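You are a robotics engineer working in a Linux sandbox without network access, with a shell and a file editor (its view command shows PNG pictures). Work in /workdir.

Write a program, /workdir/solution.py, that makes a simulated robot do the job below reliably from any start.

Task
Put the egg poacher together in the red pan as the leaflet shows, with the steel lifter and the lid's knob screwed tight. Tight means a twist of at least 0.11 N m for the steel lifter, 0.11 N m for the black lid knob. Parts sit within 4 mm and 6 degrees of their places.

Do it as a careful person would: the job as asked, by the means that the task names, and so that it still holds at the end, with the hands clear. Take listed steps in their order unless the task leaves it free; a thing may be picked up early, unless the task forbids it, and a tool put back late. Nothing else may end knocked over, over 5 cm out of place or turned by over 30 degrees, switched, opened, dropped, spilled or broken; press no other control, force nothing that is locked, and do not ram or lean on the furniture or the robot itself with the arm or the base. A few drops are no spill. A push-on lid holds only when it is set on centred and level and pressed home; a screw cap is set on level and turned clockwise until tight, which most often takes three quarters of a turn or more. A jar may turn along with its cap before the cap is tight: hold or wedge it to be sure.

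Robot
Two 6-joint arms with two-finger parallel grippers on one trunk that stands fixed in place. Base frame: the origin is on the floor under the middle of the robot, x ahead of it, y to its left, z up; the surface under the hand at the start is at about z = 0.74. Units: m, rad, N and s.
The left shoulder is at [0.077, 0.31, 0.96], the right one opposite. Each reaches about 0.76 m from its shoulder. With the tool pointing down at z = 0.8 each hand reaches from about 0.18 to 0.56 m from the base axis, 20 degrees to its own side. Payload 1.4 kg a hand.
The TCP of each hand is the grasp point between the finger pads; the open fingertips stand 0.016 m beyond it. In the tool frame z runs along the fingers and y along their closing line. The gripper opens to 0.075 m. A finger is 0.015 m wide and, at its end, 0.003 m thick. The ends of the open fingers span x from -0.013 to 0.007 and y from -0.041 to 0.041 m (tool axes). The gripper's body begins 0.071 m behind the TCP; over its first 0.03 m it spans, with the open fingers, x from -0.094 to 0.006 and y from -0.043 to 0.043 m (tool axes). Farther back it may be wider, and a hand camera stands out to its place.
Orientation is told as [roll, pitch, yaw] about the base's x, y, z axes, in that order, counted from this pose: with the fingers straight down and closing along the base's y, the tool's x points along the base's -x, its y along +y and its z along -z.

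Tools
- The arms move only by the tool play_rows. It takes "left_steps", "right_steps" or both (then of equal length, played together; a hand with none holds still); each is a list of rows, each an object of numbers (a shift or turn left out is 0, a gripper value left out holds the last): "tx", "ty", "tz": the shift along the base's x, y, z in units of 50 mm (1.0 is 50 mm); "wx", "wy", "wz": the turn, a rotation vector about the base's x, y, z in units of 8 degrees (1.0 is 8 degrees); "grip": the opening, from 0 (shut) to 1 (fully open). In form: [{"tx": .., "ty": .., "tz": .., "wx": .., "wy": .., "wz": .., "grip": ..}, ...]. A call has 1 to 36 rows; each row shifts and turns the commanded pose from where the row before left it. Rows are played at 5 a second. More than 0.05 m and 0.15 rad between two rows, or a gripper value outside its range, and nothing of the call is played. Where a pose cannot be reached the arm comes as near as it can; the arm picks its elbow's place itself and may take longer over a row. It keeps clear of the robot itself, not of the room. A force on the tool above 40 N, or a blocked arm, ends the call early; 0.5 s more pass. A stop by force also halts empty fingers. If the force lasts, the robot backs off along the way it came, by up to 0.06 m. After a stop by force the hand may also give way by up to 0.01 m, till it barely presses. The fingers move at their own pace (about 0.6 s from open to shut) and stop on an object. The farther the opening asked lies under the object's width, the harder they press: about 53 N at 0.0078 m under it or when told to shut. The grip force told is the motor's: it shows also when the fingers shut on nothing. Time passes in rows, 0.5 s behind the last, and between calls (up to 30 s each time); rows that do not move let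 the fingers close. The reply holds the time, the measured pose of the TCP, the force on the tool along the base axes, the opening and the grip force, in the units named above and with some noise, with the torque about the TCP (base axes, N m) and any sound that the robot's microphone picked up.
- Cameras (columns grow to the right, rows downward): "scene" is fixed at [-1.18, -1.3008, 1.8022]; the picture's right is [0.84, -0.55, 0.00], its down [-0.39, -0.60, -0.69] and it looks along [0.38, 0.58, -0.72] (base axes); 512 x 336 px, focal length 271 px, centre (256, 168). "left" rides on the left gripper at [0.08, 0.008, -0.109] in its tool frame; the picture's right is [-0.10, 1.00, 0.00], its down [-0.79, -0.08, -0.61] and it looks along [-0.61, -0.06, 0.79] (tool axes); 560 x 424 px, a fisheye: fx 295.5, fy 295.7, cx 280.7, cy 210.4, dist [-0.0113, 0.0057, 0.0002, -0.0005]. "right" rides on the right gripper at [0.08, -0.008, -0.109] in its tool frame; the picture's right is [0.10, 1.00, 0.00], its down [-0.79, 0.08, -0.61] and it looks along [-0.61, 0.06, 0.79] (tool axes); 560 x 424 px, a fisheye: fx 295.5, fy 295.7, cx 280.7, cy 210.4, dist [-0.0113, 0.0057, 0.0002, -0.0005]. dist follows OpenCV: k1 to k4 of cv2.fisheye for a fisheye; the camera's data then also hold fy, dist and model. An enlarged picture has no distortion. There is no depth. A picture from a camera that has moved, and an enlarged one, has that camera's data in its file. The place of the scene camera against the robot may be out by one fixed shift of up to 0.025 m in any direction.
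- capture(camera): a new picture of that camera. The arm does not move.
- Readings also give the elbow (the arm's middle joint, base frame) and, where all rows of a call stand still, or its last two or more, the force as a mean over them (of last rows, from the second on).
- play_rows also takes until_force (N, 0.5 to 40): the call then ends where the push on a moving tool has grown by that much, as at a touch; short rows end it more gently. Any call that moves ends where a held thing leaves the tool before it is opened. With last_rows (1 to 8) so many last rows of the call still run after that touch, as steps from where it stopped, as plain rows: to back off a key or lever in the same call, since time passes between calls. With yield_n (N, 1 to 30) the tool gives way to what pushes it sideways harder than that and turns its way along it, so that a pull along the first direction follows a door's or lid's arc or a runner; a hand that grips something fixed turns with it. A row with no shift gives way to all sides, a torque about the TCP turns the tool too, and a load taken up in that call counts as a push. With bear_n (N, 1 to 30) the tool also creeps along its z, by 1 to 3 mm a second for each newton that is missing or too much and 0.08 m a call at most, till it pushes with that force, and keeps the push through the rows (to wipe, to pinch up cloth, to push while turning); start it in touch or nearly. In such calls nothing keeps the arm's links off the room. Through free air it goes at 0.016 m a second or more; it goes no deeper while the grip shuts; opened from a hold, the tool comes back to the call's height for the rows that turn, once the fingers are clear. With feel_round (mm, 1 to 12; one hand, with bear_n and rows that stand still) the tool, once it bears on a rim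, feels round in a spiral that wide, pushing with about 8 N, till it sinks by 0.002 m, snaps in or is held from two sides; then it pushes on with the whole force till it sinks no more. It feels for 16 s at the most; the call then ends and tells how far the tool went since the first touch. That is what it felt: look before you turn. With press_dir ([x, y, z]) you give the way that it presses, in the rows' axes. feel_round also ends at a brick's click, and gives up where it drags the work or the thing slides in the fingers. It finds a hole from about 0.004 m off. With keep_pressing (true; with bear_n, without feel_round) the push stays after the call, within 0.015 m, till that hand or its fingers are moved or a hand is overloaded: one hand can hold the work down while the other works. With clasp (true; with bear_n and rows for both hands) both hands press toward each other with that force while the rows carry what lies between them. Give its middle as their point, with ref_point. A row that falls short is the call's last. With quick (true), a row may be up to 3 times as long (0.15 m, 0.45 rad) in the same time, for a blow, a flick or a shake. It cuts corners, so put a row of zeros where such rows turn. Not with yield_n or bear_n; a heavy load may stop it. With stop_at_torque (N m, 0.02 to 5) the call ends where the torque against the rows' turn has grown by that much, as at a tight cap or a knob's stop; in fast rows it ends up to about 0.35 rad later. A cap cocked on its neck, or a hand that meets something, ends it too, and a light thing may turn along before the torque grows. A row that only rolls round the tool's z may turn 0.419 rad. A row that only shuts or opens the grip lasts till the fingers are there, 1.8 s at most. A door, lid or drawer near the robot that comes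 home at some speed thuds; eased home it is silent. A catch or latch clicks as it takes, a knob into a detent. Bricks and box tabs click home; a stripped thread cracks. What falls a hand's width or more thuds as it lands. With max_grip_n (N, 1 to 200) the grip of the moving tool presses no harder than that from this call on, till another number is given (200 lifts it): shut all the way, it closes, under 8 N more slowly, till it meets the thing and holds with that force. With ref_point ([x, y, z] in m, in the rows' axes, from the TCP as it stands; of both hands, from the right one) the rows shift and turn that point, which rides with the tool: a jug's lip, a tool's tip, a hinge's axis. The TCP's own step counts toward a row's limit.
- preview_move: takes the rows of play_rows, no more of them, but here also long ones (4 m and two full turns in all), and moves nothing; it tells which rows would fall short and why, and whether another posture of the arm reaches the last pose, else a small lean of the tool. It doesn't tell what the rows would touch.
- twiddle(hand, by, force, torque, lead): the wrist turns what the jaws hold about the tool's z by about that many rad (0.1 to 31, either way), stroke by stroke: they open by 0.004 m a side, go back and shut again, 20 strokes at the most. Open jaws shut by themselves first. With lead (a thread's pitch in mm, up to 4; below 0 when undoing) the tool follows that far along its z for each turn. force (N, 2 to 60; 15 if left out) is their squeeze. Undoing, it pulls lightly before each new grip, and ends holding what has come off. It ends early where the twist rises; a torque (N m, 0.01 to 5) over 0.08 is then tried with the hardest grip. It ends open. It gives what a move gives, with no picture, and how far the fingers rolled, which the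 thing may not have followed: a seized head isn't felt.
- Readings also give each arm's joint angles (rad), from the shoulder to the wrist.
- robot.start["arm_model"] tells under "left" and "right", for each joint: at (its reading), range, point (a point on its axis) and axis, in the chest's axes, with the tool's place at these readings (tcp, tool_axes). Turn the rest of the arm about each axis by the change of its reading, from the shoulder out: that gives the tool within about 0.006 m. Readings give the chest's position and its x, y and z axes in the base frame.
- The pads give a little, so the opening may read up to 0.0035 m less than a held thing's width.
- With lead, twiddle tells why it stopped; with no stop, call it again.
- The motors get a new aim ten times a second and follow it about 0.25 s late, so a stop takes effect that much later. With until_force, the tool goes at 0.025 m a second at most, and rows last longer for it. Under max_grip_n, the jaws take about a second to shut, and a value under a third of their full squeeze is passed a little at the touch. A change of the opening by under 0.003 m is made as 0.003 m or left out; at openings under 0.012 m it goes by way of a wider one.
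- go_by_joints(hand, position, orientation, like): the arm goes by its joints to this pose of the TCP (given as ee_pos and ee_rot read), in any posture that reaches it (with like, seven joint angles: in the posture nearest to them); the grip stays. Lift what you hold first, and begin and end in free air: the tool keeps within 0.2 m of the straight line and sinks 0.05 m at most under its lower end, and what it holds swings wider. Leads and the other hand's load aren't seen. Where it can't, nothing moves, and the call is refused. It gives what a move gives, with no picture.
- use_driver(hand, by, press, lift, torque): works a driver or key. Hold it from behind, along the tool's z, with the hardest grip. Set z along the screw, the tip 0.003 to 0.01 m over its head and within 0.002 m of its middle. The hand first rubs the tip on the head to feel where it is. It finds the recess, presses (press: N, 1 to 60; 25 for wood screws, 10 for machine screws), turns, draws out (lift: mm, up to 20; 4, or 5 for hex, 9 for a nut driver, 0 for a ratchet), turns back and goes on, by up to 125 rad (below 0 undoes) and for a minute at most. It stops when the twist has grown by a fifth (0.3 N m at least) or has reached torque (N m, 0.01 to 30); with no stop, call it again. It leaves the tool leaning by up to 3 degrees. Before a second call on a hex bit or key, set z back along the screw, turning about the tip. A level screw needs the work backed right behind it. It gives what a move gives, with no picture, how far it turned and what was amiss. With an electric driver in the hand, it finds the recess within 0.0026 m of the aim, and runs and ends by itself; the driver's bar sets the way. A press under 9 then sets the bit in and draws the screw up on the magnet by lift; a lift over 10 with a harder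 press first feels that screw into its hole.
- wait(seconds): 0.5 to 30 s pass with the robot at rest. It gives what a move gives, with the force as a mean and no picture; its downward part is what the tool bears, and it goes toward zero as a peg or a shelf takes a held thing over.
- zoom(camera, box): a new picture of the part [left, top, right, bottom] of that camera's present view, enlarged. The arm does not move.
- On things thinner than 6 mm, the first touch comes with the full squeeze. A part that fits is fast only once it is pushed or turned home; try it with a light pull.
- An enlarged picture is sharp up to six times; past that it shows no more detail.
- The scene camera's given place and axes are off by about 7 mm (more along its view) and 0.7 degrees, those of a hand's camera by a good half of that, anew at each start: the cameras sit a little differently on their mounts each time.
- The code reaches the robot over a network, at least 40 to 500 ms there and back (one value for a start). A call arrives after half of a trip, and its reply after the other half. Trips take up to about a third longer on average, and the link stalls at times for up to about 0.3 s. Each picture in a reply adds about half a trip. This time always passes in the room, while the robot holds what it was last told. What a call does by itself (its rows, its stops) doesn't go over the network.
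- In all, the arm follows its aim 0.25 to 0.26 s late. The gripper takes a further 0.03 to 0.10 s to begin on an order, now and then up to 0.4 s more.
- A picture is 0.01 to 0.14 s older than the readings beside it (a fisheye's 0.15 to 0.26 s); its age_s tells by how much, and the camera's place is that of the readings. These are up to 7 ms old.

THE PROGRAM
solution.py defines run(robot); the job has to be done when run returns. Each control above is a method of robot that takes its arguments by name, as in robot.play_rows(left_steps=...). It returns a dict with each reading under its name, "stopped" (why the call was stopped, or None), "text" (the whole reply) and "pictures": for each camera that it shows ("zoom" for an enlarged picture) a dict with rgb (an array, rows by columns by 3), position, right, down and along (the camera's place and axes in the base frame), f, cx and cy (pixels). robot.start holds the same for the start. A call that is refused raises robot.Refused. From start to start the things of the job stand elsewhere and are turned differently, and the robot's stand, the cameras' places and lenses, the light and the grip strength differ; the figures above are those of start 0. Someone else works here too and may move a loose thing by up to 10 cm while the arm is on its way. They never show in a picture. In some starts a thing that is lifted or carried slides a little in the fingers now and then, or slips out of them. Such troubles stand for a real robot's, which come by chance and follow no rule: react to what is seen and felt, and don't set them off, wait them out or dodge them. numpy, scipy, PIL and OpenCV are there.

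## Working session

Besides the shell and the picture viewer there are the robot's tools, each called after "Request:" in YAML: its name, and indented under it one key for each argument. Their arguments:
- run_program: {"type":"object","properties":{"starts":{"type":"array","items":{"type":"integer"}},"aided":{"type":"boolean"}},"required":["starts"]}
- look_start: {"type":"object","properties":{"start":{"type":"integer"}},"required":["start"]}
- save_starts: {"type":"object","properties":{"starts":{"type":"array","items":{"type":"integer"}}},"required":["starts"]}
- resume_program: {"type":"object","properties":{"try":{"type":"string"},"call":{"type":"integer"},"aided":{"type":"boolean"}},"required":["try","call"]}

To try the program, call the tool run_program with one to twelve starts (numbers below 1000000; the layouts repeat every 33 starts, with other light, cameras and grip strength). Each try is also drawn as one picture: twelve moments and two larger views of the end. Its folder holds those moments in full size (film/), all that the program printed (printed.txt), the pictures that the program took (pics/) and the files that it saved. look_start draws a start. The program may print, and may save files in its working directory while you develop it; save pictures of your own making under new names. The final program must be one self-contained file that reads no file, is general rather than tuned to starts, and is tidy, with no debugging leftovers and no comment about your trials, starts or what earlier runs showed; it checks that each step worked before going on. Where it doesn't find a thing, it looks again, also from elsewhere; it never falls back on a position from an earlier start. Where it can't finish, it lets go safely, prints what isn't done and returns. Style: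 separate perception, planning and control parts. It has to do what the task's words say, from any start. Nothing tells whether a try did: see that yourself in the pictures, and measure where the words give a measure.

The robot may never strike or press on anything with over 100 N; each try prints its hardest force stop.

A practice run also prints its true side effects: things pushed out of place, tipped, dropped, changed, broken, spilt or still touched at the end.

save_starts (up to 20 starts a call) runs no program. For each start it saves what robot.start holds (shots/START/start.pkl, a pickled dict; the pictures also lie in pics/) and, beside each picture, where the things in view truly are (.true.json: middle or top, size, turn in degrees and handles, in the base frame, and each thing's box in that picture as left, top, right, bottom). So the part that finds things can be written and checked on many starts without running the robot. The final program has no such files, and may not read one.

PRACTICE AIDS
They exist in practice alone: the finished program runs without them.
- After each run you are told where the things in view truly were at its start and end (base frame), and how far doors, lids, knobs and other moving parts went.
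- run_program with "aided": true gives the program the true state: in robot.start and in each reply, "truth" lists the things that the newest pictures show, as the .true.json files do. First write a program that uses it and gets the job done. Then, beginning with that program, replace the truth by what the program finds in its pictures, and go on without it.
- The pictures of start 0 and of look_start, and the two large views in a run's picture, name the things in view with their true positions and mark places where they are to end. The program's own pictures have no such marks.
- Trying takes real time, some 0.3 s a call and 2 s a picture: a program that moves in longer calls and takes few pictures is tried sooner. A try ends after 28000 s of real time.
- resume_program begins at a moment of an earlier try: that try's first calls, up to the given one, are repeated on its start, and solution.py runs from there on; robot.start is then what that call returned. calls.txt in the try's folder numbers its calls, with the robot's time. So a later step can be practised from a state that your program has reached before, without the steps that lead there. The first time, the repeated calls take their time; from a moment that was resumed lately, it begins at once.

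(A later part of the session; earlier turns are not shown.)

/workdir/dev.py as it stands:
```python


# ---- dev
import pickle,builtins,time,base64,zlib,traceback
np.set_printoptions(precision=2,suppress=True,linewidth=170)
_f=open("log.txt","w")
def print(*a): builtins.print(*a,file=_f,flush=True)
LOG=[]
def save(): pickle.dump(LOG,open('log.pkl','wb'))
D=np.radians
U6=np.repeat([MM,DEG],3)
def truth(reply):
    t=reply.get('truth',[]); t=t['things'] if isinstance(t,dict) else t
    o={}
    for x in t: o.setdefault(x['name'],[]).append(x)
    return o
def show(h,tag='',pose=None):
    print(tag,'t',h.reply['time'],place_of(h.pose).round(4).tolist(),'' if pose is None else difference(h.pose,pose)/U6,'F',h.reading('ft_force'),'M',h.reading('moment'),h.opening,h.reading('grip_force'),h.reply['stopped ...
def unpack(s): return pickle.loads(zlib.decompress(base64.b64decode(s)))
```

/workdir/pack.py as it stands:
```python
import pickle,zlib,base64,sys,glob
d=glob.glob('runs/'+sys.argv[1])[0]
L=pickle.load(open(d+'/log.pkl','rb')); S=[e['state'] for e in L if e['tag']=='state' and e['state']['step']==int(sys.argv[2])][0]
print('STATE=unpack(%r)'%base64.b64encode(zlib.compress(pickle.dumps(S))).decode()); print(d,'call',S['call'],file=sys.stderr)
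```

```bash
cd /workdir; ls; wc -l src/*.py; cat mk.sh; cat e/full.py; cat lg.sh
```

```text
R.pkl
__pycache__
ba.py
ba2.py
cal0.pkl
cal1.pkl
cal2.pkl
corp.py
dev.py
e
ed.py
fit.py
fit2.py
kin.py
kin0.py
lg.sh
lib.py
m.py
mk.sh
mont.py
o1.txt
o2.txt
pack.py
pics
ref.pkl
runs
sh.py
shots
solution.py
src
src_old
src_old2
src_old3
src_old4
start0
t1.py
t10.py
t11.py
t12.py
t13.py
t14.py
t15.py
t16.py
t17.py
t18.py
t19.py
t2.py
t20.py
t21.py
t22.py
t23.py
t24.py
t25.py
t26.py
t27.py
t28.py
t29.py
t3.py
t30.py
t31.py
t32.py
t33.py
t34.py
t35.py
t4.py
t5.py
t6.py
t7.py
t8.py
t9.py
tab.py
v
   226 src/a_geometry.py
   170 src/b_parts.py
    46 src/b_shapes.py
   309 src/c_view.py
   101 src/d_fit.py
   140 src/e_find.py
   237 src/e_world.py
   329 src/f_plan.py
   147 src/g_control.py
   467 src/h_job.py
  2172 total
#!/bin/bash
# mk.sh script.py [runglob [checkpoint]] : dev solution
{ cat /workdir/src/*.py /workdir/dev.py; [ -n "$2" ] && python3 /workdir/pack.py $2 $3; cat $1; } > /workdir/solution.py; python3 -m py_compile /workdir/solution.py
CALLS=[0]; LAST={}; JOB=[None]
class Proxy:
    def __init__(s,r): s._r=r
    def __getattr__(s,k):
        a=getattr(s._r,k)
        if k not in ('play_rows','capture','zoom','wait'): return a
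        def f(**kw):
            CALLS[0]+=1; r=a(**kw)
            if 'time' in r: LAST['t']=r['time']
            if r.get('truth') and k!='play_rows': LAST['truth']=truth(r); LAST.setdefault('all',{}).update({k:v for k,v in truth(r).items() if k!='poaching cup' or len(v)==4})
            if r.get('stopped') and 'torque grew' not in r['stopped']: print(T(),'STOPPED',r['stopped'][:200])
            x=[l for l in r.get('text','').split('\n') if re.search('sound|heard|thud|click|crack|out of reach',l)]
            if x: print('   TEXT',str(x)[:250])
            return r
        return f
import re
NAMES={'pan':'red poacher pan','cup':'poaching cup','lid knob':'black lid knob'}
def true_of(thing,pose):
    c=thing.shape.centre(pose); xs=LAST.get('truth',{}).get(NAMES.get(thing.shape.name,thing.shape.name),[])
    if not xs: return ''
    x=min(xs,key=lambda x:length(c-x['centre']))
    return 'true %s y%.0f t%.0f err %s'%(x['centre'],x['yaw'],x['tilt'],((c-x['centre'])/MM).round(1))
def brief(t): return 'None' if t.pose is None else '%s y%.0f t%.0f'%(t.centre.round(3).tolist(),yaw_of(t.pose)/DEG,tilt(t.pose)/DEG)
def keep(view,tag,items=(),**k):
    p=dict(view.picture); p['rgb']=cv2.imencode('.jpg',p['rgb'],[1,97,cv2.IMWRITE_JPEG_SAMPLING_FACTOR,cv2.IMWRITE_JPEG_SAMPLING_FACTOR_444])[1]
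    LOG.append(dict(tag=tag,pic=p,side=view.side,opening=view.opening,pose=view.pose,items=list(items),**k)); return len(LOG)-1
def snap(W): return [t.pose for t in W.things]
def wrapm(cls,name,after=None,before=None):
    f=getattr(cls,name)
    def g(s,*a,**k):
        if before: before(s,*a,**k)
        r=f(s,*a,**k)
        if after: after(s,r,*a,**k)
        return r
    setattr(cls,name,g)
def T(): return '[%d %.0fs]'%(CALLS[0],LAST.get('t',0))
def _measure(W,r,thing,view,spread):
    n=keep(view,'fit '+thing.shape.name,[(thing.shape.name,r[0])],world=snap(W),thing=W.things.index(thing),spread=spread,truth=LAST.get('truth'))
    print('    #%d'%n,'held' if spread is HELD else 'fit',thing.shape.name,'s%.2f'%r[1],'LOOSE %.2f'%LAST['s']*int(r[1]!=LAST['s']),'moved',(difference(r[0],thing.pose)/U6).round(1),'y%.1f t%.1f'%(yaw_of(r[0])/DEG,tilt(r[0])/DEG),true_of(thing,r[0]))
wrapm(World,'measure',_measure)
def _fit(W,r,thing,views,spread,pose=None):
    LAST['s']=r[1]
    if len(views)!=1: print('    refit',thing.shape.name,len(views),round(r[1],2))
    elif views[0].lens is not None: print('    watch',thing.shape.name,round(r[1],2))
wrapm(World,'fit',_fit)
def _refind(W,r,thing,close):
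    n=keep(close,'refind',[(thing.shape.name,thing.pose)],world=snap(W),thing=W.things.index(thing),truth=LAST.get('truth'))
    print('    #%d refind'%n,thing.shape.name,'s%.2f'%r,brief(thing),true_of(thing,thing.pose))
wrapm(World,'refind',_refind)
wrapm(World,'doubted',lambda W,r,v,*b:keep(v,'wide',[(t.shape.name,t.pose) for t in W.known() if t.shape is not LEAFLET],world=snap(W)))
wrapm(World,'search',lambda W,r,t,*a:print('  search',t.shape.name,'s%.2f'%r,brief(t),len(t.candidates),'cpu %.0f'%time.process_time()))
def _views(W,views,*a):
    n=len(LOG)
    for v in views: keep(v,'survey' if not any(e['tag']=='mapped' for e in LOG) else 'resurvey',group=n)
    LOG.append(dict(tag='cal',models={s:(m.given_mount,m.errors) for s,m in JOB[0].models.items()})); LOG.append(dict(tag='mapped',world=snap(W),state=state(JOB[0]),truth=dict(LAST.get('all',{})))); save()
wrapm(World,'map_all',before=_views); wrapm(World,'update',before=_views)
def ginfo(shape,grip,g): return 'grip%d pitch %.0f'%(GRIPS[shape].index(grip),np.arctan2(-g[2,0],-g[2,2])/DEG)
wrapm(Planner,'placing',lambda P,r,side,grip,held,*a:print('  placing','goal' if r[0] in P.goals else 'stop','fall'*(r[0].fall>0),place_of(r[0].pose).round(3).tolist(),'tilt %.0f'%(tilt(r[0].pose)/DEG),'q',P.rater.models[side].joints(r[1])))
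wrapm(Job,'pick_up',lambda J,r,P:print('  picked',J.load.hand.side,ginfo(P.shape,J.load.grip,inverse(J.load.held)),'w',J.load.hand.opening,'F',J.load.hand.reading('ft_force'),'q',J.load.hand.q),lambda J,P:print(T(),'PICK',P.shape.name,brief(P.thing),'cost %.1f'%P.grasp()[0]))
wrapm(Job,'look_at',lambda J,r,t:print('  look_at',t.shape.name,r.side,place_of(r.pose).round(3).tolist(),'q',r.q))
wrapm(Hand,'drag',lambda h,r,p:print('  DRAGGED',(difference(h.pose,p)/U6).round(1),'F',h.force))
wrapm(Job,'let_go',before=lambda J:print('  LET GO'))
wrapm(Hand,'approach',lambda h,r,poses,**k:print('    approached',(difference(h.pose,poses[-1])/U6).round(1),'F',h.force.round(1)))
wrapm(Hand,'touch_down',lambda h,r,p:print('    down %.1f'%(r/MM),(difference(h.pose,p)/U6).round(1),'F',h.force.round(1)))
wrapm(Job,'misfit',lambda J,r,h,t,p:print('  MISFIT',t.shape.name,(r/U6).round(1)))
def _follow(h,r,path,*a,**k):
    if 'stop_at_torque' in k: print('    stroke',r,'yaw %.0f -> %.0f'%(yaw_of(h.model.tool(path[0]))/DEG,yaw_of(h.pose)/DEG),'F',h.reading('ft_force'),'Mz',h.reading('moment')[2],'w',h.opening)
wrapm(Hand,'follow',_follow)
def state(J):
    W=J.world; i=W.things.index
    return dict(models={s:(m.given_mount,m.errors) for s,m in J.models.items()},poses=snap(W),former=[t.former for t in W.things],asm={i(t):p for t,p in W.assembly.items()},maps=[np.packbits(m) for m in (W.table,W.cloth,W.rack)],active=J.active and J.active.side,lens={s:{k:v for k,v in h.lens.picture.items() if k!='rgb'} for s,h in J.hands.items()},
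        flags=(J.calibrated,J.squared,J.cups_checked,[i(t) for t in J.tight],J.mishaps),load=J.load and (J.load.hand.side,i(J.load.thing),GRIPS[J.load.thing.shape].index(J.load.grip),J.load.held))
STEP=[0]
class Until(BaseException): pass
_take=Job.take_step
def take_step(J):
    if STEP[0]>=globals().get('UNTIL',99) or not J.mishaps and J.to_do()[0][0] in globals().get('STOP_AT',()): raise Until()
    if J.calibrated: LOG.append(dict(tag='state',state=dict(state(J),step=STEP[0],call=CALLS[0])))
    print(T(),'STEP',STEP[0],J.to_do()[0][0],'m%d'%J.mishaps,'cpu %.0f'%time.process_time(),'mem %d'%(resource.getrusage(0).ru_maxrss/1024)); save(); STEP[0]+=1
    try: _take(J)
    except Mishap: raise
    except Exception: print('EXC',traceback.format_exc()); raise
Job.take_step=take_step
import resource
_Job=Job
def Job(robot):
    if 'STATE' in globals():
        S=STATE; STEP[0]=S['step']; CALLS[0]=S['call']
        for s in SIDES: robot.start.setdefault('pictures',{})[s]=dict(S['lens'][s],rgb=np.zeros((424,560,3),np.uint8))
    J=JOB[0]=_Job(robot); W=J.world
    if 'STATE' in globals():
        for s,h in J.hands.items(): h.model=ArmModel(s,*S['models'][s])
        for t,p,f in zip(W.things,S['poses'],S.get('former',[None]*12)): t.pose=p; t.former=f
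        W.assembly={W.things[k]:p for k,p in S['asm'].items()}; J.active=J.hands.get(S['active'])
        W.table,W.cloth,W.rack=(np.unpackbits(m)[:W.table.size].reshape(W.table.shape)>0 for m in S['maps'])
        J.calibrated,J.squared,J.cups_checked,tight,J.mishaps=S.get('flags') or (True,S['step']>3,False,[11]*(S['step']>2),0); J.tight={W.things[k] for k in tight}
        if S.get('load'): s,k,g,held=S['load']; J.load=Load(J.hands[s],GRIPS[W.things[k].shape][g],W.things[k],held)
        LOG.append(dict(tag='cal',models=S['models'])); LOG.append(dict(tag='mapped',world=snap(W)))
    return J
_run=run
def run(robot):
    try: _run(Proxy(robot))
    except Until: pass
    except Exception: print('EXC',traceback.format_exc())
    print(T(),'END cpu %.0f'%time.process_time(),'mem %d'%(resource.getrusage(0).ru_maxrss/1024)); save()
#!/bin/bash
# lg.sh run [from-step] : compact log
sed -E 's/ true \[[^]]*\]//; s/  +/ /g; s/\[ /[/g' runs/$1/log.txt | awk -v s="$2" 'BEGIN{p=(s=="")} $0~("STEP " s " "){p=1} p' | cut -c1-${3:-170}
```

```bash
cd /workdir; cat src/h_job.py
```

```text
# ======================================================================================
# The job
# ======================================================================================

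# Poses of the left hand, mirrored for the right: the pads' place, and yaw and pitch in degrees.
PARKED = (0.28, 0.44, 0.99, 10, 10)
VIEWPOINTS = ((0.36, 0.5, 0.97, 20, 10), (0.555, 0.42, 0.91, 15, 30), (0.525, 0.1, 0.91, -25, 25),
              (0.36, 0.1, 0.97, -100, 10), (0.36, 0.1, 0.97, -30, 10), (0.36, 0.1, 0.97, 40, 10),
              (0.35, 0.2, 0.91, 70, 25), (0.35, 0.2, 0.91, 70, -20), (0.355, 0.2, 0.89, 0, 30),
              (0.25, 0.28, 0.99, 0, -5))
DESCENT = np.array([HOVER, 14 * MM, 1 * MM])  # the heights at which the hand rests on its way to a grasp
PRESS = 10  # N, keeps the plate or the lid from turning along with its screw
TWIST = 0.18  # N m, well above the 0.11 N m that count as tight
MISHAPS_ALLOWED = 7  # in a row
ATTEMPTS_ALLOWED = 45  # at all steps together


def mirrored(side, x, y, z, yaw, pitch):
    sign = 1 if side == "left" else -1
    return tool_pose((x, sign * y, z), sign * yaw * DEG, pitch * DEG)


@dataclass
class Load:
    hand: Hand
    grip: Grip
    thing: Thing
    held: np.ndarray  # the thing's pose in the tool frame

    @property
    def pose(self):
        return self.hand.pose @ self.held


class Job:
    def __init__(self, robot):
        self.hands = {side: Hand(robot, side) for side in SIDES}
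        self.world, self.load, self.active = World(), None, None
        self.random, self.mishaps, self.slid = np.random.default_rng(0), 0, np.zeros(3)
        self.calibrated, self.squared, self.cups_checked, self.tight = False, False, False, set()

    @property
    def models(self):
        return {side: hand.model for side, hand in self.hands.items()}

    def carried(self, hand):
        return [self.load.thing] if self.load and self.load.hand is hand else []

    # ---- Moving and looking ----------------------------------------------------------

    def travel(self, hand, pose, opening=None):
        """Takes a hand to a pose over everything; the other hand makes room first."""
        if self.active not in (None, hand):
            self.park()
        self.active, carried = hand, self.carried(hand)
        points = [finger_points(hand.opening), finger_points(FULL_OPENING), body_points(FULL_OPENING)]
        points += [transform(self.load.held, thing.shape.sparse) for thing in carried]
        path = route(hand.model, self.world.heights(*carried), hand.q, pose, np.vstack(points))
        hand.follow(path, pace=0.025 if carried else 0.04, opening=opening, rest=2)
        for thing in carried:
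            thing.pose = self.load.pose

    def park(self):
        if self.active:
            self.travel(self.active, mirrored(self.active.side, *PARKED))
            self.active = None

    def survey(self):
        """Pictures of the table from all round by the hands that are free; after a mishap, from elsewhere."""
        views = []
        for side, hand in reversed(self.hands.items()):
            if not self.carried(hand):
                for viewpoint in VIEWPOINTS:
                    change = self.random.uniform((0, -0.03, 0, -20, 0), (0.02, 0.03, 0.02, 20, 5))
                    self.travel(hand, mirrored(side, *viewpoint + change * (self.mishaps > 0)), FULL_OPENING)
                    views.append(hand.capture())
                balance(views[-len(VIEWPOINTS):])
        self.park()
        return views

    def get_bearings(self):
        """Calibrates both arms and finds everything on the table."""
        views = self.survey()
        models, misfit = calibrate(views, self.models)
        if misfit > 2 * MM:
            raise Mishap("the pictures don't agree well enough to calibrate the cameras")
        for side, hand in self.hands.items():
            hand.model = models[side]
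        self.world = World()
        self.world.map_all(views)
        if self.mishaps < 2 and any(t.pose is None or t.candidates for t in (self.world.leaflet, *self.world.boards)):
            raise Mishap("the leaflet or a board isn't clearly seen")
        self.calibrated = True
        self.inspect_candidates()

    def look_at(self, thing):
        """Takes a free hand to where its camera shows a thing well, and returns that hand."""
        lenses = {side: hand.lens for side, hand in self.hands.items() if not self.carried(hand)}
        side, tool = plan_view(self.world, thing, self.models, lenses, self.random)
        self.travel(self.hands[side], tool, FULL_OPENING)
        return self.hands[side]

    def inspect_candidates(self):
        """Takes a closer look at the things that a survey left in doubt."""
        for thing in self.world.loose():
            while thing.candidates:
                self.world.move(thing, thing.candidates.pop(0))
                if self.world.refind(thing, self.zoom_on(self.look_at(thing), thing, 25 * MM)) > SEEN_WELL + 0.06:
                    thing.candidates = []
                else:
                    self.world.lose(thing, thing.former)

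    @staticmethod
    def zoom_on(hand, thing, margin):
        return hand.zoom_on(thing.centre, thing.shape.radius + margin)

    def measure(self, hand, thing, spread=AT_REST, view=None):
        """The thing's pose in an enlarged picture."""
        pose, score = self.world.measure(thing, view or self.zoom_on(hand, thing, 10 * MM), spread)
        if score < SEEN_WELL:
            raise Mishap(f"the {thing.shape.name} isn't where it was expected")
        return pose

    def check_surroundings(self, hand, *but):
        """Makes sure that nothing near the hand has been moved."""
        for thing in self.world.doubted(hand.capture(), *but):
            self.world.move(thing, self.measure(hand, thing))

    # ---- Picking up and setting down -------------------------------------------------

    def planner(self, thing, goals):
        """A planner that, the more has gone wrong, is the more inclined to try other ways."""
        return Planner(self.world, thing, goals, self.models, self.random, 2.0 * max(0, self.mishaps - 1))

    def pick_up(self, planner):
        """Looks at a part from above the planned grasp, plans anew for how it is seen to lie, and takes it."""
        hand, thing = None, planner.thing
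        for look in range(4):
            cost, side, grip, grasp = planner.grasp()
            if not np.isfinite(cost):
                raise Mishap(f"there is no way to take the {thing.shape.name}")
            hand, looked = self.hands[side], hand
            if hand is looked or look == 3:
                break
            self.travel(hand, raised(thing.pose @ grasp, 0.1), FULL_OPENING)
            self.check_surroundings(hand, thing)
            if self.world.refind(thing, self.zoom_on(hand, thing, 20 * MM)) < SEEN_WELL:
                raise Mishap(f"the {thing.shape.name} isn't where it was seen")
        self.take_hold(hand, thing, grip, grasp)
        self.load = Load(hand, grip, thing, inverse(hand.pose) @ thing.pose)
        hand.bear(thing.shape.weight)
        hand.glide(backed_off(thing.pose @ grasp, HOVER), rest=2)
        self.measure_load()

    def take_hold(self, hand, thing, grip, grasp):
        """Shuts the fingers on a part, after a last look from just above it."""
        self.travel(hand, backed_off(thing.pose @ grasp, HOVER), grip.opening)
        self.world.move(thing, self.measure(hand, thing))
        hand.approach([backed_off(thing.pose @ grasp, distance) for distance in DESCENT])
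        hand.squeeze(grip.force)
        if not grip.holds(hand.opening):
            raise Mishap(f"the fingers missed the {thing.shape.name}")

    def measure_load(self):
        """Finds how the part sits between the fingers."""
        hand, thing = self.load.hand, self.load.thing
        if not self.load.grip.holds(hand.opening):
            raise Mishap(f"the {thing.shape.name} has slipped")
        thing.pose = self.load.pose
        thing.pose = self.measure(hand, thing, HELD)
        self.load.held = inverse(hand.pose) @ thing.pose

    def aim(self, place, tool):
        """The tool pose near a planned one that brings the part, as it is held now, to a place."""
        hand, thing = self.load.hand, self.load.thing
        self.measure_load()
        if place.base:
            self.world.move(place.base, self.measure(hand, place.base))
        return spun_like(thing.shape, place.release, tool @ self.load.held) @ inverse(self.load.held)

    def set_down(self, planner, aside=False):
        """Sets the load down at the best place and returns that; what doesn't go in there is put aside."""
        hand, thing = self.load.hand, self.load.thing
        place, tool = planner.placing(hand.side, self.load.grip, self.load.held, aside)
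        self.travel(hand, raised(tool, place.hover + 10 * MM))
        self.check_surroundings(hand, thing)
        for offset in np.array([(0, 0), (0, 0), (1, 0), (-1, 0), (0, 1), (0, -1)]) * 1.3 * MM:
            hand.glide(raised(tool, place.hover), rest=2)
            tool = self.aim(place, tool)
            target = shift(spin(Z, heading(tool[:3, 0]))[:3, :2] @ offset) @ tool
            hand.approach(raised(target, np.linspace(place.hover, 2 * MM, 3)), within=0.35 * MM)
            if place.fall or hand.touch_down(target) < (3.5 if place.base else 8) * MM:
                self.release(spun_like(thing.shape, place.pose, self.load.pose))
                return place
            hand.bear(thing.shape.weight)
        if not place.base:
            raise Mishap(f"something is in the way of the {thing.shape.name}")
        hand.glide(raised(tool, place.hover), rest=2)
        return self.set_down(planner, aside=True)

    def release(self, pose):
        """Opens the hand and takes it up from the part, which is left at a pose."""
        load, self.load = self.load, None
        load.thing.pose = pose
        load.hand.open_to(load.grip.opening)
        load.hand.glide(backed_off(load.hand.pose, HOVER), rest=2)

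    def let_go(self):
        """Sets the load down by touch alone: on free ground if there is some in reach, or else right below."""
        hand, thing = self.load.hand, self.load.thing
        with contextlib.suppress(Mishap):
            _, tool = self.planner(thing, []).placing(hand.side, self.load.grip, self.load.held)
            self.travel(hand, raised(tool, HOVER))
        gap = Relief(self.world.heights(thing)).clearance(self.load.pose[None], thing.shape.sparse, 0)[0]
        with contextlib.suppress(Mishap):
            hand.touch_down(raised(hand.pose, -gap))
        self.release(self.load.pose)

    def misfit(self, hand, thing, place):
        """The step from a place on a base to where the part is seen."""
        view = self.zoom_on(hand, place.base, 0)
        self.world.move(place.base, self.measure(hand, place.base, view=view))
        thing.pose = self.measure(hand, thing, view=view if thing.shape.large else None)
        return difference(thing.pose, spun_like(thing.shape, place.pose, thing.pose))

    def sits(self, hand, thing, place):
        """Whether a part is seen to sit in its place; if so, it is noted as put in."""
        miss = self.misfit(hand, thing, place)
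        sunk = np.clip(miss[2], -place.thread, 0)
        if length(miss[:3] - sunk * Z) > (4.5 if thing.shape is LID else 3.2) * MM or length(miss[3:]) > 4.5 * DEG:
            return False
        self.world.mount(thing, raised(place.pose, sunk))
        return True

    def make_room(self, planner):
        """Slides the pan a little away from a part that can't be taken up beside it; True if it did."""
        world, thing = self.world, planner.thing
        handle = next((part for part in (world.lid, world.lifter, world.plate) if part in world.assembly), None)
        if not handle or not hemmed_in(world, thing, 4 * MM if np.isfinite(planner.grasp()[0]) else 50 * MM):
            return False
        cost, side, grasp, step = plan_slide(world, thing, handle, self.slid, self.models)
        if not np.isfinite(cost):
            return False
        hand, grip = self.hands[side], GRIPS[handle.shape][0]
        self.take_hold(hand, handle, grip, grasp)
        start = hand.pose
        self.slid += step
        hand.drag(shift(step) @ start)
        world.move(handle, shift(place_of(hand.pose) - place_of(start)) @ handle.pose)
        hand.open_to(grip.opening)
        hand.glide(backed_off(hand.pose, HOVER), rest=2)
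        world.move(handle, self.measure(hand, handle))
        world.assembly.pop(world.lid, None)  # it has to be seen to sit well again
        return True

    def put_in(self, planner):
        """Brings a part to one of its goals, if need be by stopovers, and checks that it sits there."""
        thing = planner.thing
        nearest = min(planner.goals, key=lambda place: apart(place.pose, thing.pose))
        if not self.load:
            there = apart(nearest.pose, thing.pose) < 8 * MM and self.sits(self.look_at(thing), thing, nearest)
            if there or self.make_room(planner):
                return
        for _ in range(7):
            if not self.load:
                self.pick_up(planner)
            hand, place = self.load.hand, self.set_down(planner)
            if place in planner.goals and self.sits(hand, thing, place):
                return
        raise Mishap(f"the {thing.shape.name} doesn't come to sit in its place")

    # ---- Screwing --------------------------------------------------------------------

    def hover_over(self, screw, base):
        """Takes the hand that can best turn a screw over it; returns the hand and its stroke round the screw."""
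        side, stroke = plan_strokes(self.world, screw, self.models)
        hand, above = self.hands[side], raised(stroke[len(stroke) // 2], HOVER)
        self.travel(hand, shift(place_of(screw.pose)) @ above, GRIPS[screw.shape][0].opening)
        self.world.move(base, self.measure(hand, base))
        self.follow_screw(hand, screw)
        return hand, stroke

    def follow_screw(self, hand, screw):
        """Notes how far a screw has sunk, and how it has shifted with all that it stands on."""
        pose = self.measure(hand, screw)
        self.world.mount(screw, raised(screw.pose, pose[2, 3] - screw.pose[2, 3]))
        self.world.move(screw, pose)

    @staticmethod
    def grip_head(hand, screw, path):
        """Turns the open fingers round a screw's head along a path of grasps, and shuts them on it."""
        tools = shift(place_of(screw.pose)) @ path
        if hand.pose[2, 3] > tools[0, 2, 3] + HOVER / 2:
            hand.approach(raised(tools[0], DESCENT))
        if len(tools) > 1:
            hand.follow(np.r_[[hand.q], hand.model.joints(tools)])
            hand.settle(tools[-1], within=0.8 * MM)
        hand.squeeze(200)
        if not GRIPS[screw.shape][0].holds(hand.opening):
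            raise Mishap(f"the fingers missed the {screw.shape.name}")

    def tighten(self, screw):
        """Turns a screw in, stroke by stroke, till a fresh grip can't turn it any farther."""
        seat, = seats(self.world, screw)
        hand, stroke = self.hover_over(screw, seat.base)
        reached = len(stroke) // 2
        for count in range(1, int(9 * 2 * np.pi / STROKE_STEP / len(stroke)) + 2):
            self.grip_head(hand, screw, stroke[reached::-1])
            start = hand.pose
            hand.bear(-PRESS)
            free = hand.follow(hand.model.joints(shift(place_of(screw.pose)) @ stroke), rest=2, stop_at_torque=TWIST)
            turned = np.pi / 2 - wrap(yaw_of(hand.pose) - yaw_of(start) + np.pi / 2)
            hand.bear(0.0)
            hand.open_to(GRIPS[screw.shape][0].opening)
            reached = int(np.clip(round(turned / STROKE_STEP), 0, len(stroke) - 1))
            if not free and turned < 20 * DEG:
                break
            if count % 3 == 0:
                self.follow_screw(hand, screw)
        else:
            raise Mishap(f"the {screw.shape.name} doesn't come tight")
        hand.glide(raised(hand.pose, HOVER), rest=2)
        if self.misfit(hand, screw, seat)[2] + seat.thread > 2 * MM:
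            raise Mishap(f"the {screw.shape.name} sticks before it is home")
        self.world.mount(screw, raised(seat.pose, -seat.thread))
        self.tight.add(screw)

    def square_plate(self):
        """Turns the plate back by its tight lifter, as far as it has turned in the pan.

        Returns the hand that has last looked at the pan, and the pan's pose as that saw it.
        """
        world = self.world
        for _ in range(5):
            hand = self.look_at(world.pan)
            view = self.zoom_on(hand, world.pan, 5 * MM)
            pan = self.measure(hand, world.pan, view=view)
            world.move(world.pan, pan)
            world.move(world.plate, self.measure(hand, world.plate, view=view))
            skew = wrap(yaw_of(world.plate.pose) - yaw_of(pan), PLATE.period)
            if abs(skew) < (2.5 if self.squared else 1.5) * DEG:
                self.squared = True
                return hand, pan
            hand, stroke = self.hover_over(world.lifter, world.plate)
            half, axis = len(stroke) // 2, shift(place_of(world.lifter.pose))
            self.grip_head(hand, world.lifter, stroke[half:half + 1])
            turn = spin(Z, np.clip(-skew, -half * STROKE_STEP, half * STROKE_STEP))
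            hand.approach([axis @ turn @ inverse(axis) @ hand.pose], within=1 * MM)
            hand.open_to(GRIPS[LIFTER][0].opening)
            hand.glide(raised(hand.pose, HOVER))
            world.move(world.plate, world.plate.pose @ turn)
        raise Mishap("the cup plate doesn't turn into its place")

    # ---- The steps -------------------------------------------------------------------

    def require(self, *things):
        for thing in things:
            if thing.pose is None:
                raise Mishap(f"the {thing.shape.name} isn't to be seen")

    def fit_part(self, thing):
        self.require(thing)
        self.put_in(self.planner(thing, seats(self.world, thing)))

    def fit_cup(self):
        """Puts in a cup that lies in the way on the pan, or else the one that is easiest to bring to a free hole."""
        world = self.world
        cups = [self.load.thing] if self.load else [cup for cup in world.cups if cup not in world.assembly]
        self.require(*cups)
        in_the_way = [cup for cup in cups if length((cup.centre - world.pan.centre)[:2]) < 0.1]
        goals = seats(world, cups[0]) if in_the_way else awkward_first(world, cups[0], self.models)
        self.put_in(min((self.planner(cup, goals) for cup in in_the_way or cups), key=lambda p: p.grasp()[0]))

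    def check_cups(self):
        """Looks over the plate and all cups before the lid covers them; a cup that is off has to go in again."""
        world = self.world
        hand, pan = self.square_plate()
        seen = {}
        for cup in world.cups:
            del world.assembly[cup]
            place = min(seats(world, cup), key=lambda seat: apart(seat.pose, cup.pose))
            seen[cup] = self.measure(hand, cup)
            miss = difference(seen[cup], place.pose)
            if length(miss[:3]) > 3.5 * MM or length(miss[3:]) > 5 * DEG:
                cup.pose = seen[cup]
                return
            world.mount(cup, place.pose)
        world.move(world.pan, pan)
        for cup, pose in seen.items():
            world.mount(cup, pose)
        self.cups_checked = True

    def to_do(self):
        """The steps that are still to be taken, in the leaflet's order: each one's name and method."""
        world, fitted, call = self.world, self.world.assembly, functools.partial
        steps = [(self.calibrated, "find the parts", self.get_bearings),
                 (world.plate in fitted, "put the cup plate into the pan", call(self.fit_part, world.plate)),
                 (world.lifter in fitted, "set the steel lifter on its stud", call(self.fit_part, world.lifter)),
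                 (world.lifter in self.tight, "screw the steel lifter tight", call(self.tighten, world.lifter)),
                 (self.squared, "square the cup plate in the pan", self.square_plate),
                 *[(cup in fitted, "put a cup in", self.fit_cup) for cup in world.cups],
                 (self.cups_checked, "check the cups", self.check_cups),
                 (world.lid in fitted, "put the lid on", call(self.fit_part, world.lid)),
                 (world.knob in fitted, "set the knob on its stud", call(self.fit_part, world.knob)),
                 (world.knob in self.tight, "screw the knob tight", call(self.tighten, world.knob))]
        return [(name, method) for done, name, method in steps if not done]

    def get_clear(self, keep_load):
        """Takes the hands away from whatever they were at; a part that has left the fingers counts as lost."""
        hand = self.load.hand if self.load else self.active
        if hand:
            hand.step([], rest=2)
            if self.load and not self.load.grip.holds(hand.opening):
                self.world.lose(self.load.thing, self.load.pose)
                self.load = None
            if not self.load:
                hand.bear(0.0)
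                hand.open_to(hand.opening + 14 * MM * (hand.reading("grip_force") > 3))
            if hand is self.active:
                hand.glide(backed_off(hand.pose, 0.05))
        if self.load and not keep_load:
            self.let_go()
        self.park()

    def recover(self):
        """After a mishap: gets the hands clear and looks over the table anew."""
        world = self.world
        self.get_clear(keep_load=self.mishaps < 2)
        if self.calibrated:
            for screw in (world.lifter, world.knob):
                if screw in world.assembly and screw.pose is not None:
                    if screw.pose[2, 3] > seats(world, screw)[0].pose[2, 3] - 1.5 * MM:
                        del world.assembly[screw]  # its thread hasn't taken, so it may have come off
            world.update(self.survey(), *[self.load.thing] if self.load else [])
            self.inspect_candidates()

    def take_step(self):
        """Takes the next step; unless it has been looked for several times in vain, nothing may be missing."""
        if self.mishaps:
            self.recover()
        if self.calibrated:
            self.require(*self.world.loose() if self.mishaps < 3 else [self.world.pan])
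        self.to_do()[0][1]()

    def work(self):
        for _ in range(ATTEMPTS_ALLOWED):
            if not self.to_do() or self.mishaps > MISHAPS_ALLOWED:
                return
            try:
                self.take_step()
                self.mishaps = 0
            except (Mishap, ValueError, cv2.error) as mishap:  # the latter two come of a useless picture
                print(f"Mishap: {mishap}.")
                self.mishaps += 1


def run(robot):
    job = Job(robot)
    try:
        job.work()
    finally:
        with contextlib.suppress(Mishap):
            job.get_clear(keep_load=False)
        left = [name for name, _ in job.to_do()]
        print(f"Not done: {'; '.join(left)}." if left else "The egg poacher is put together.")
```

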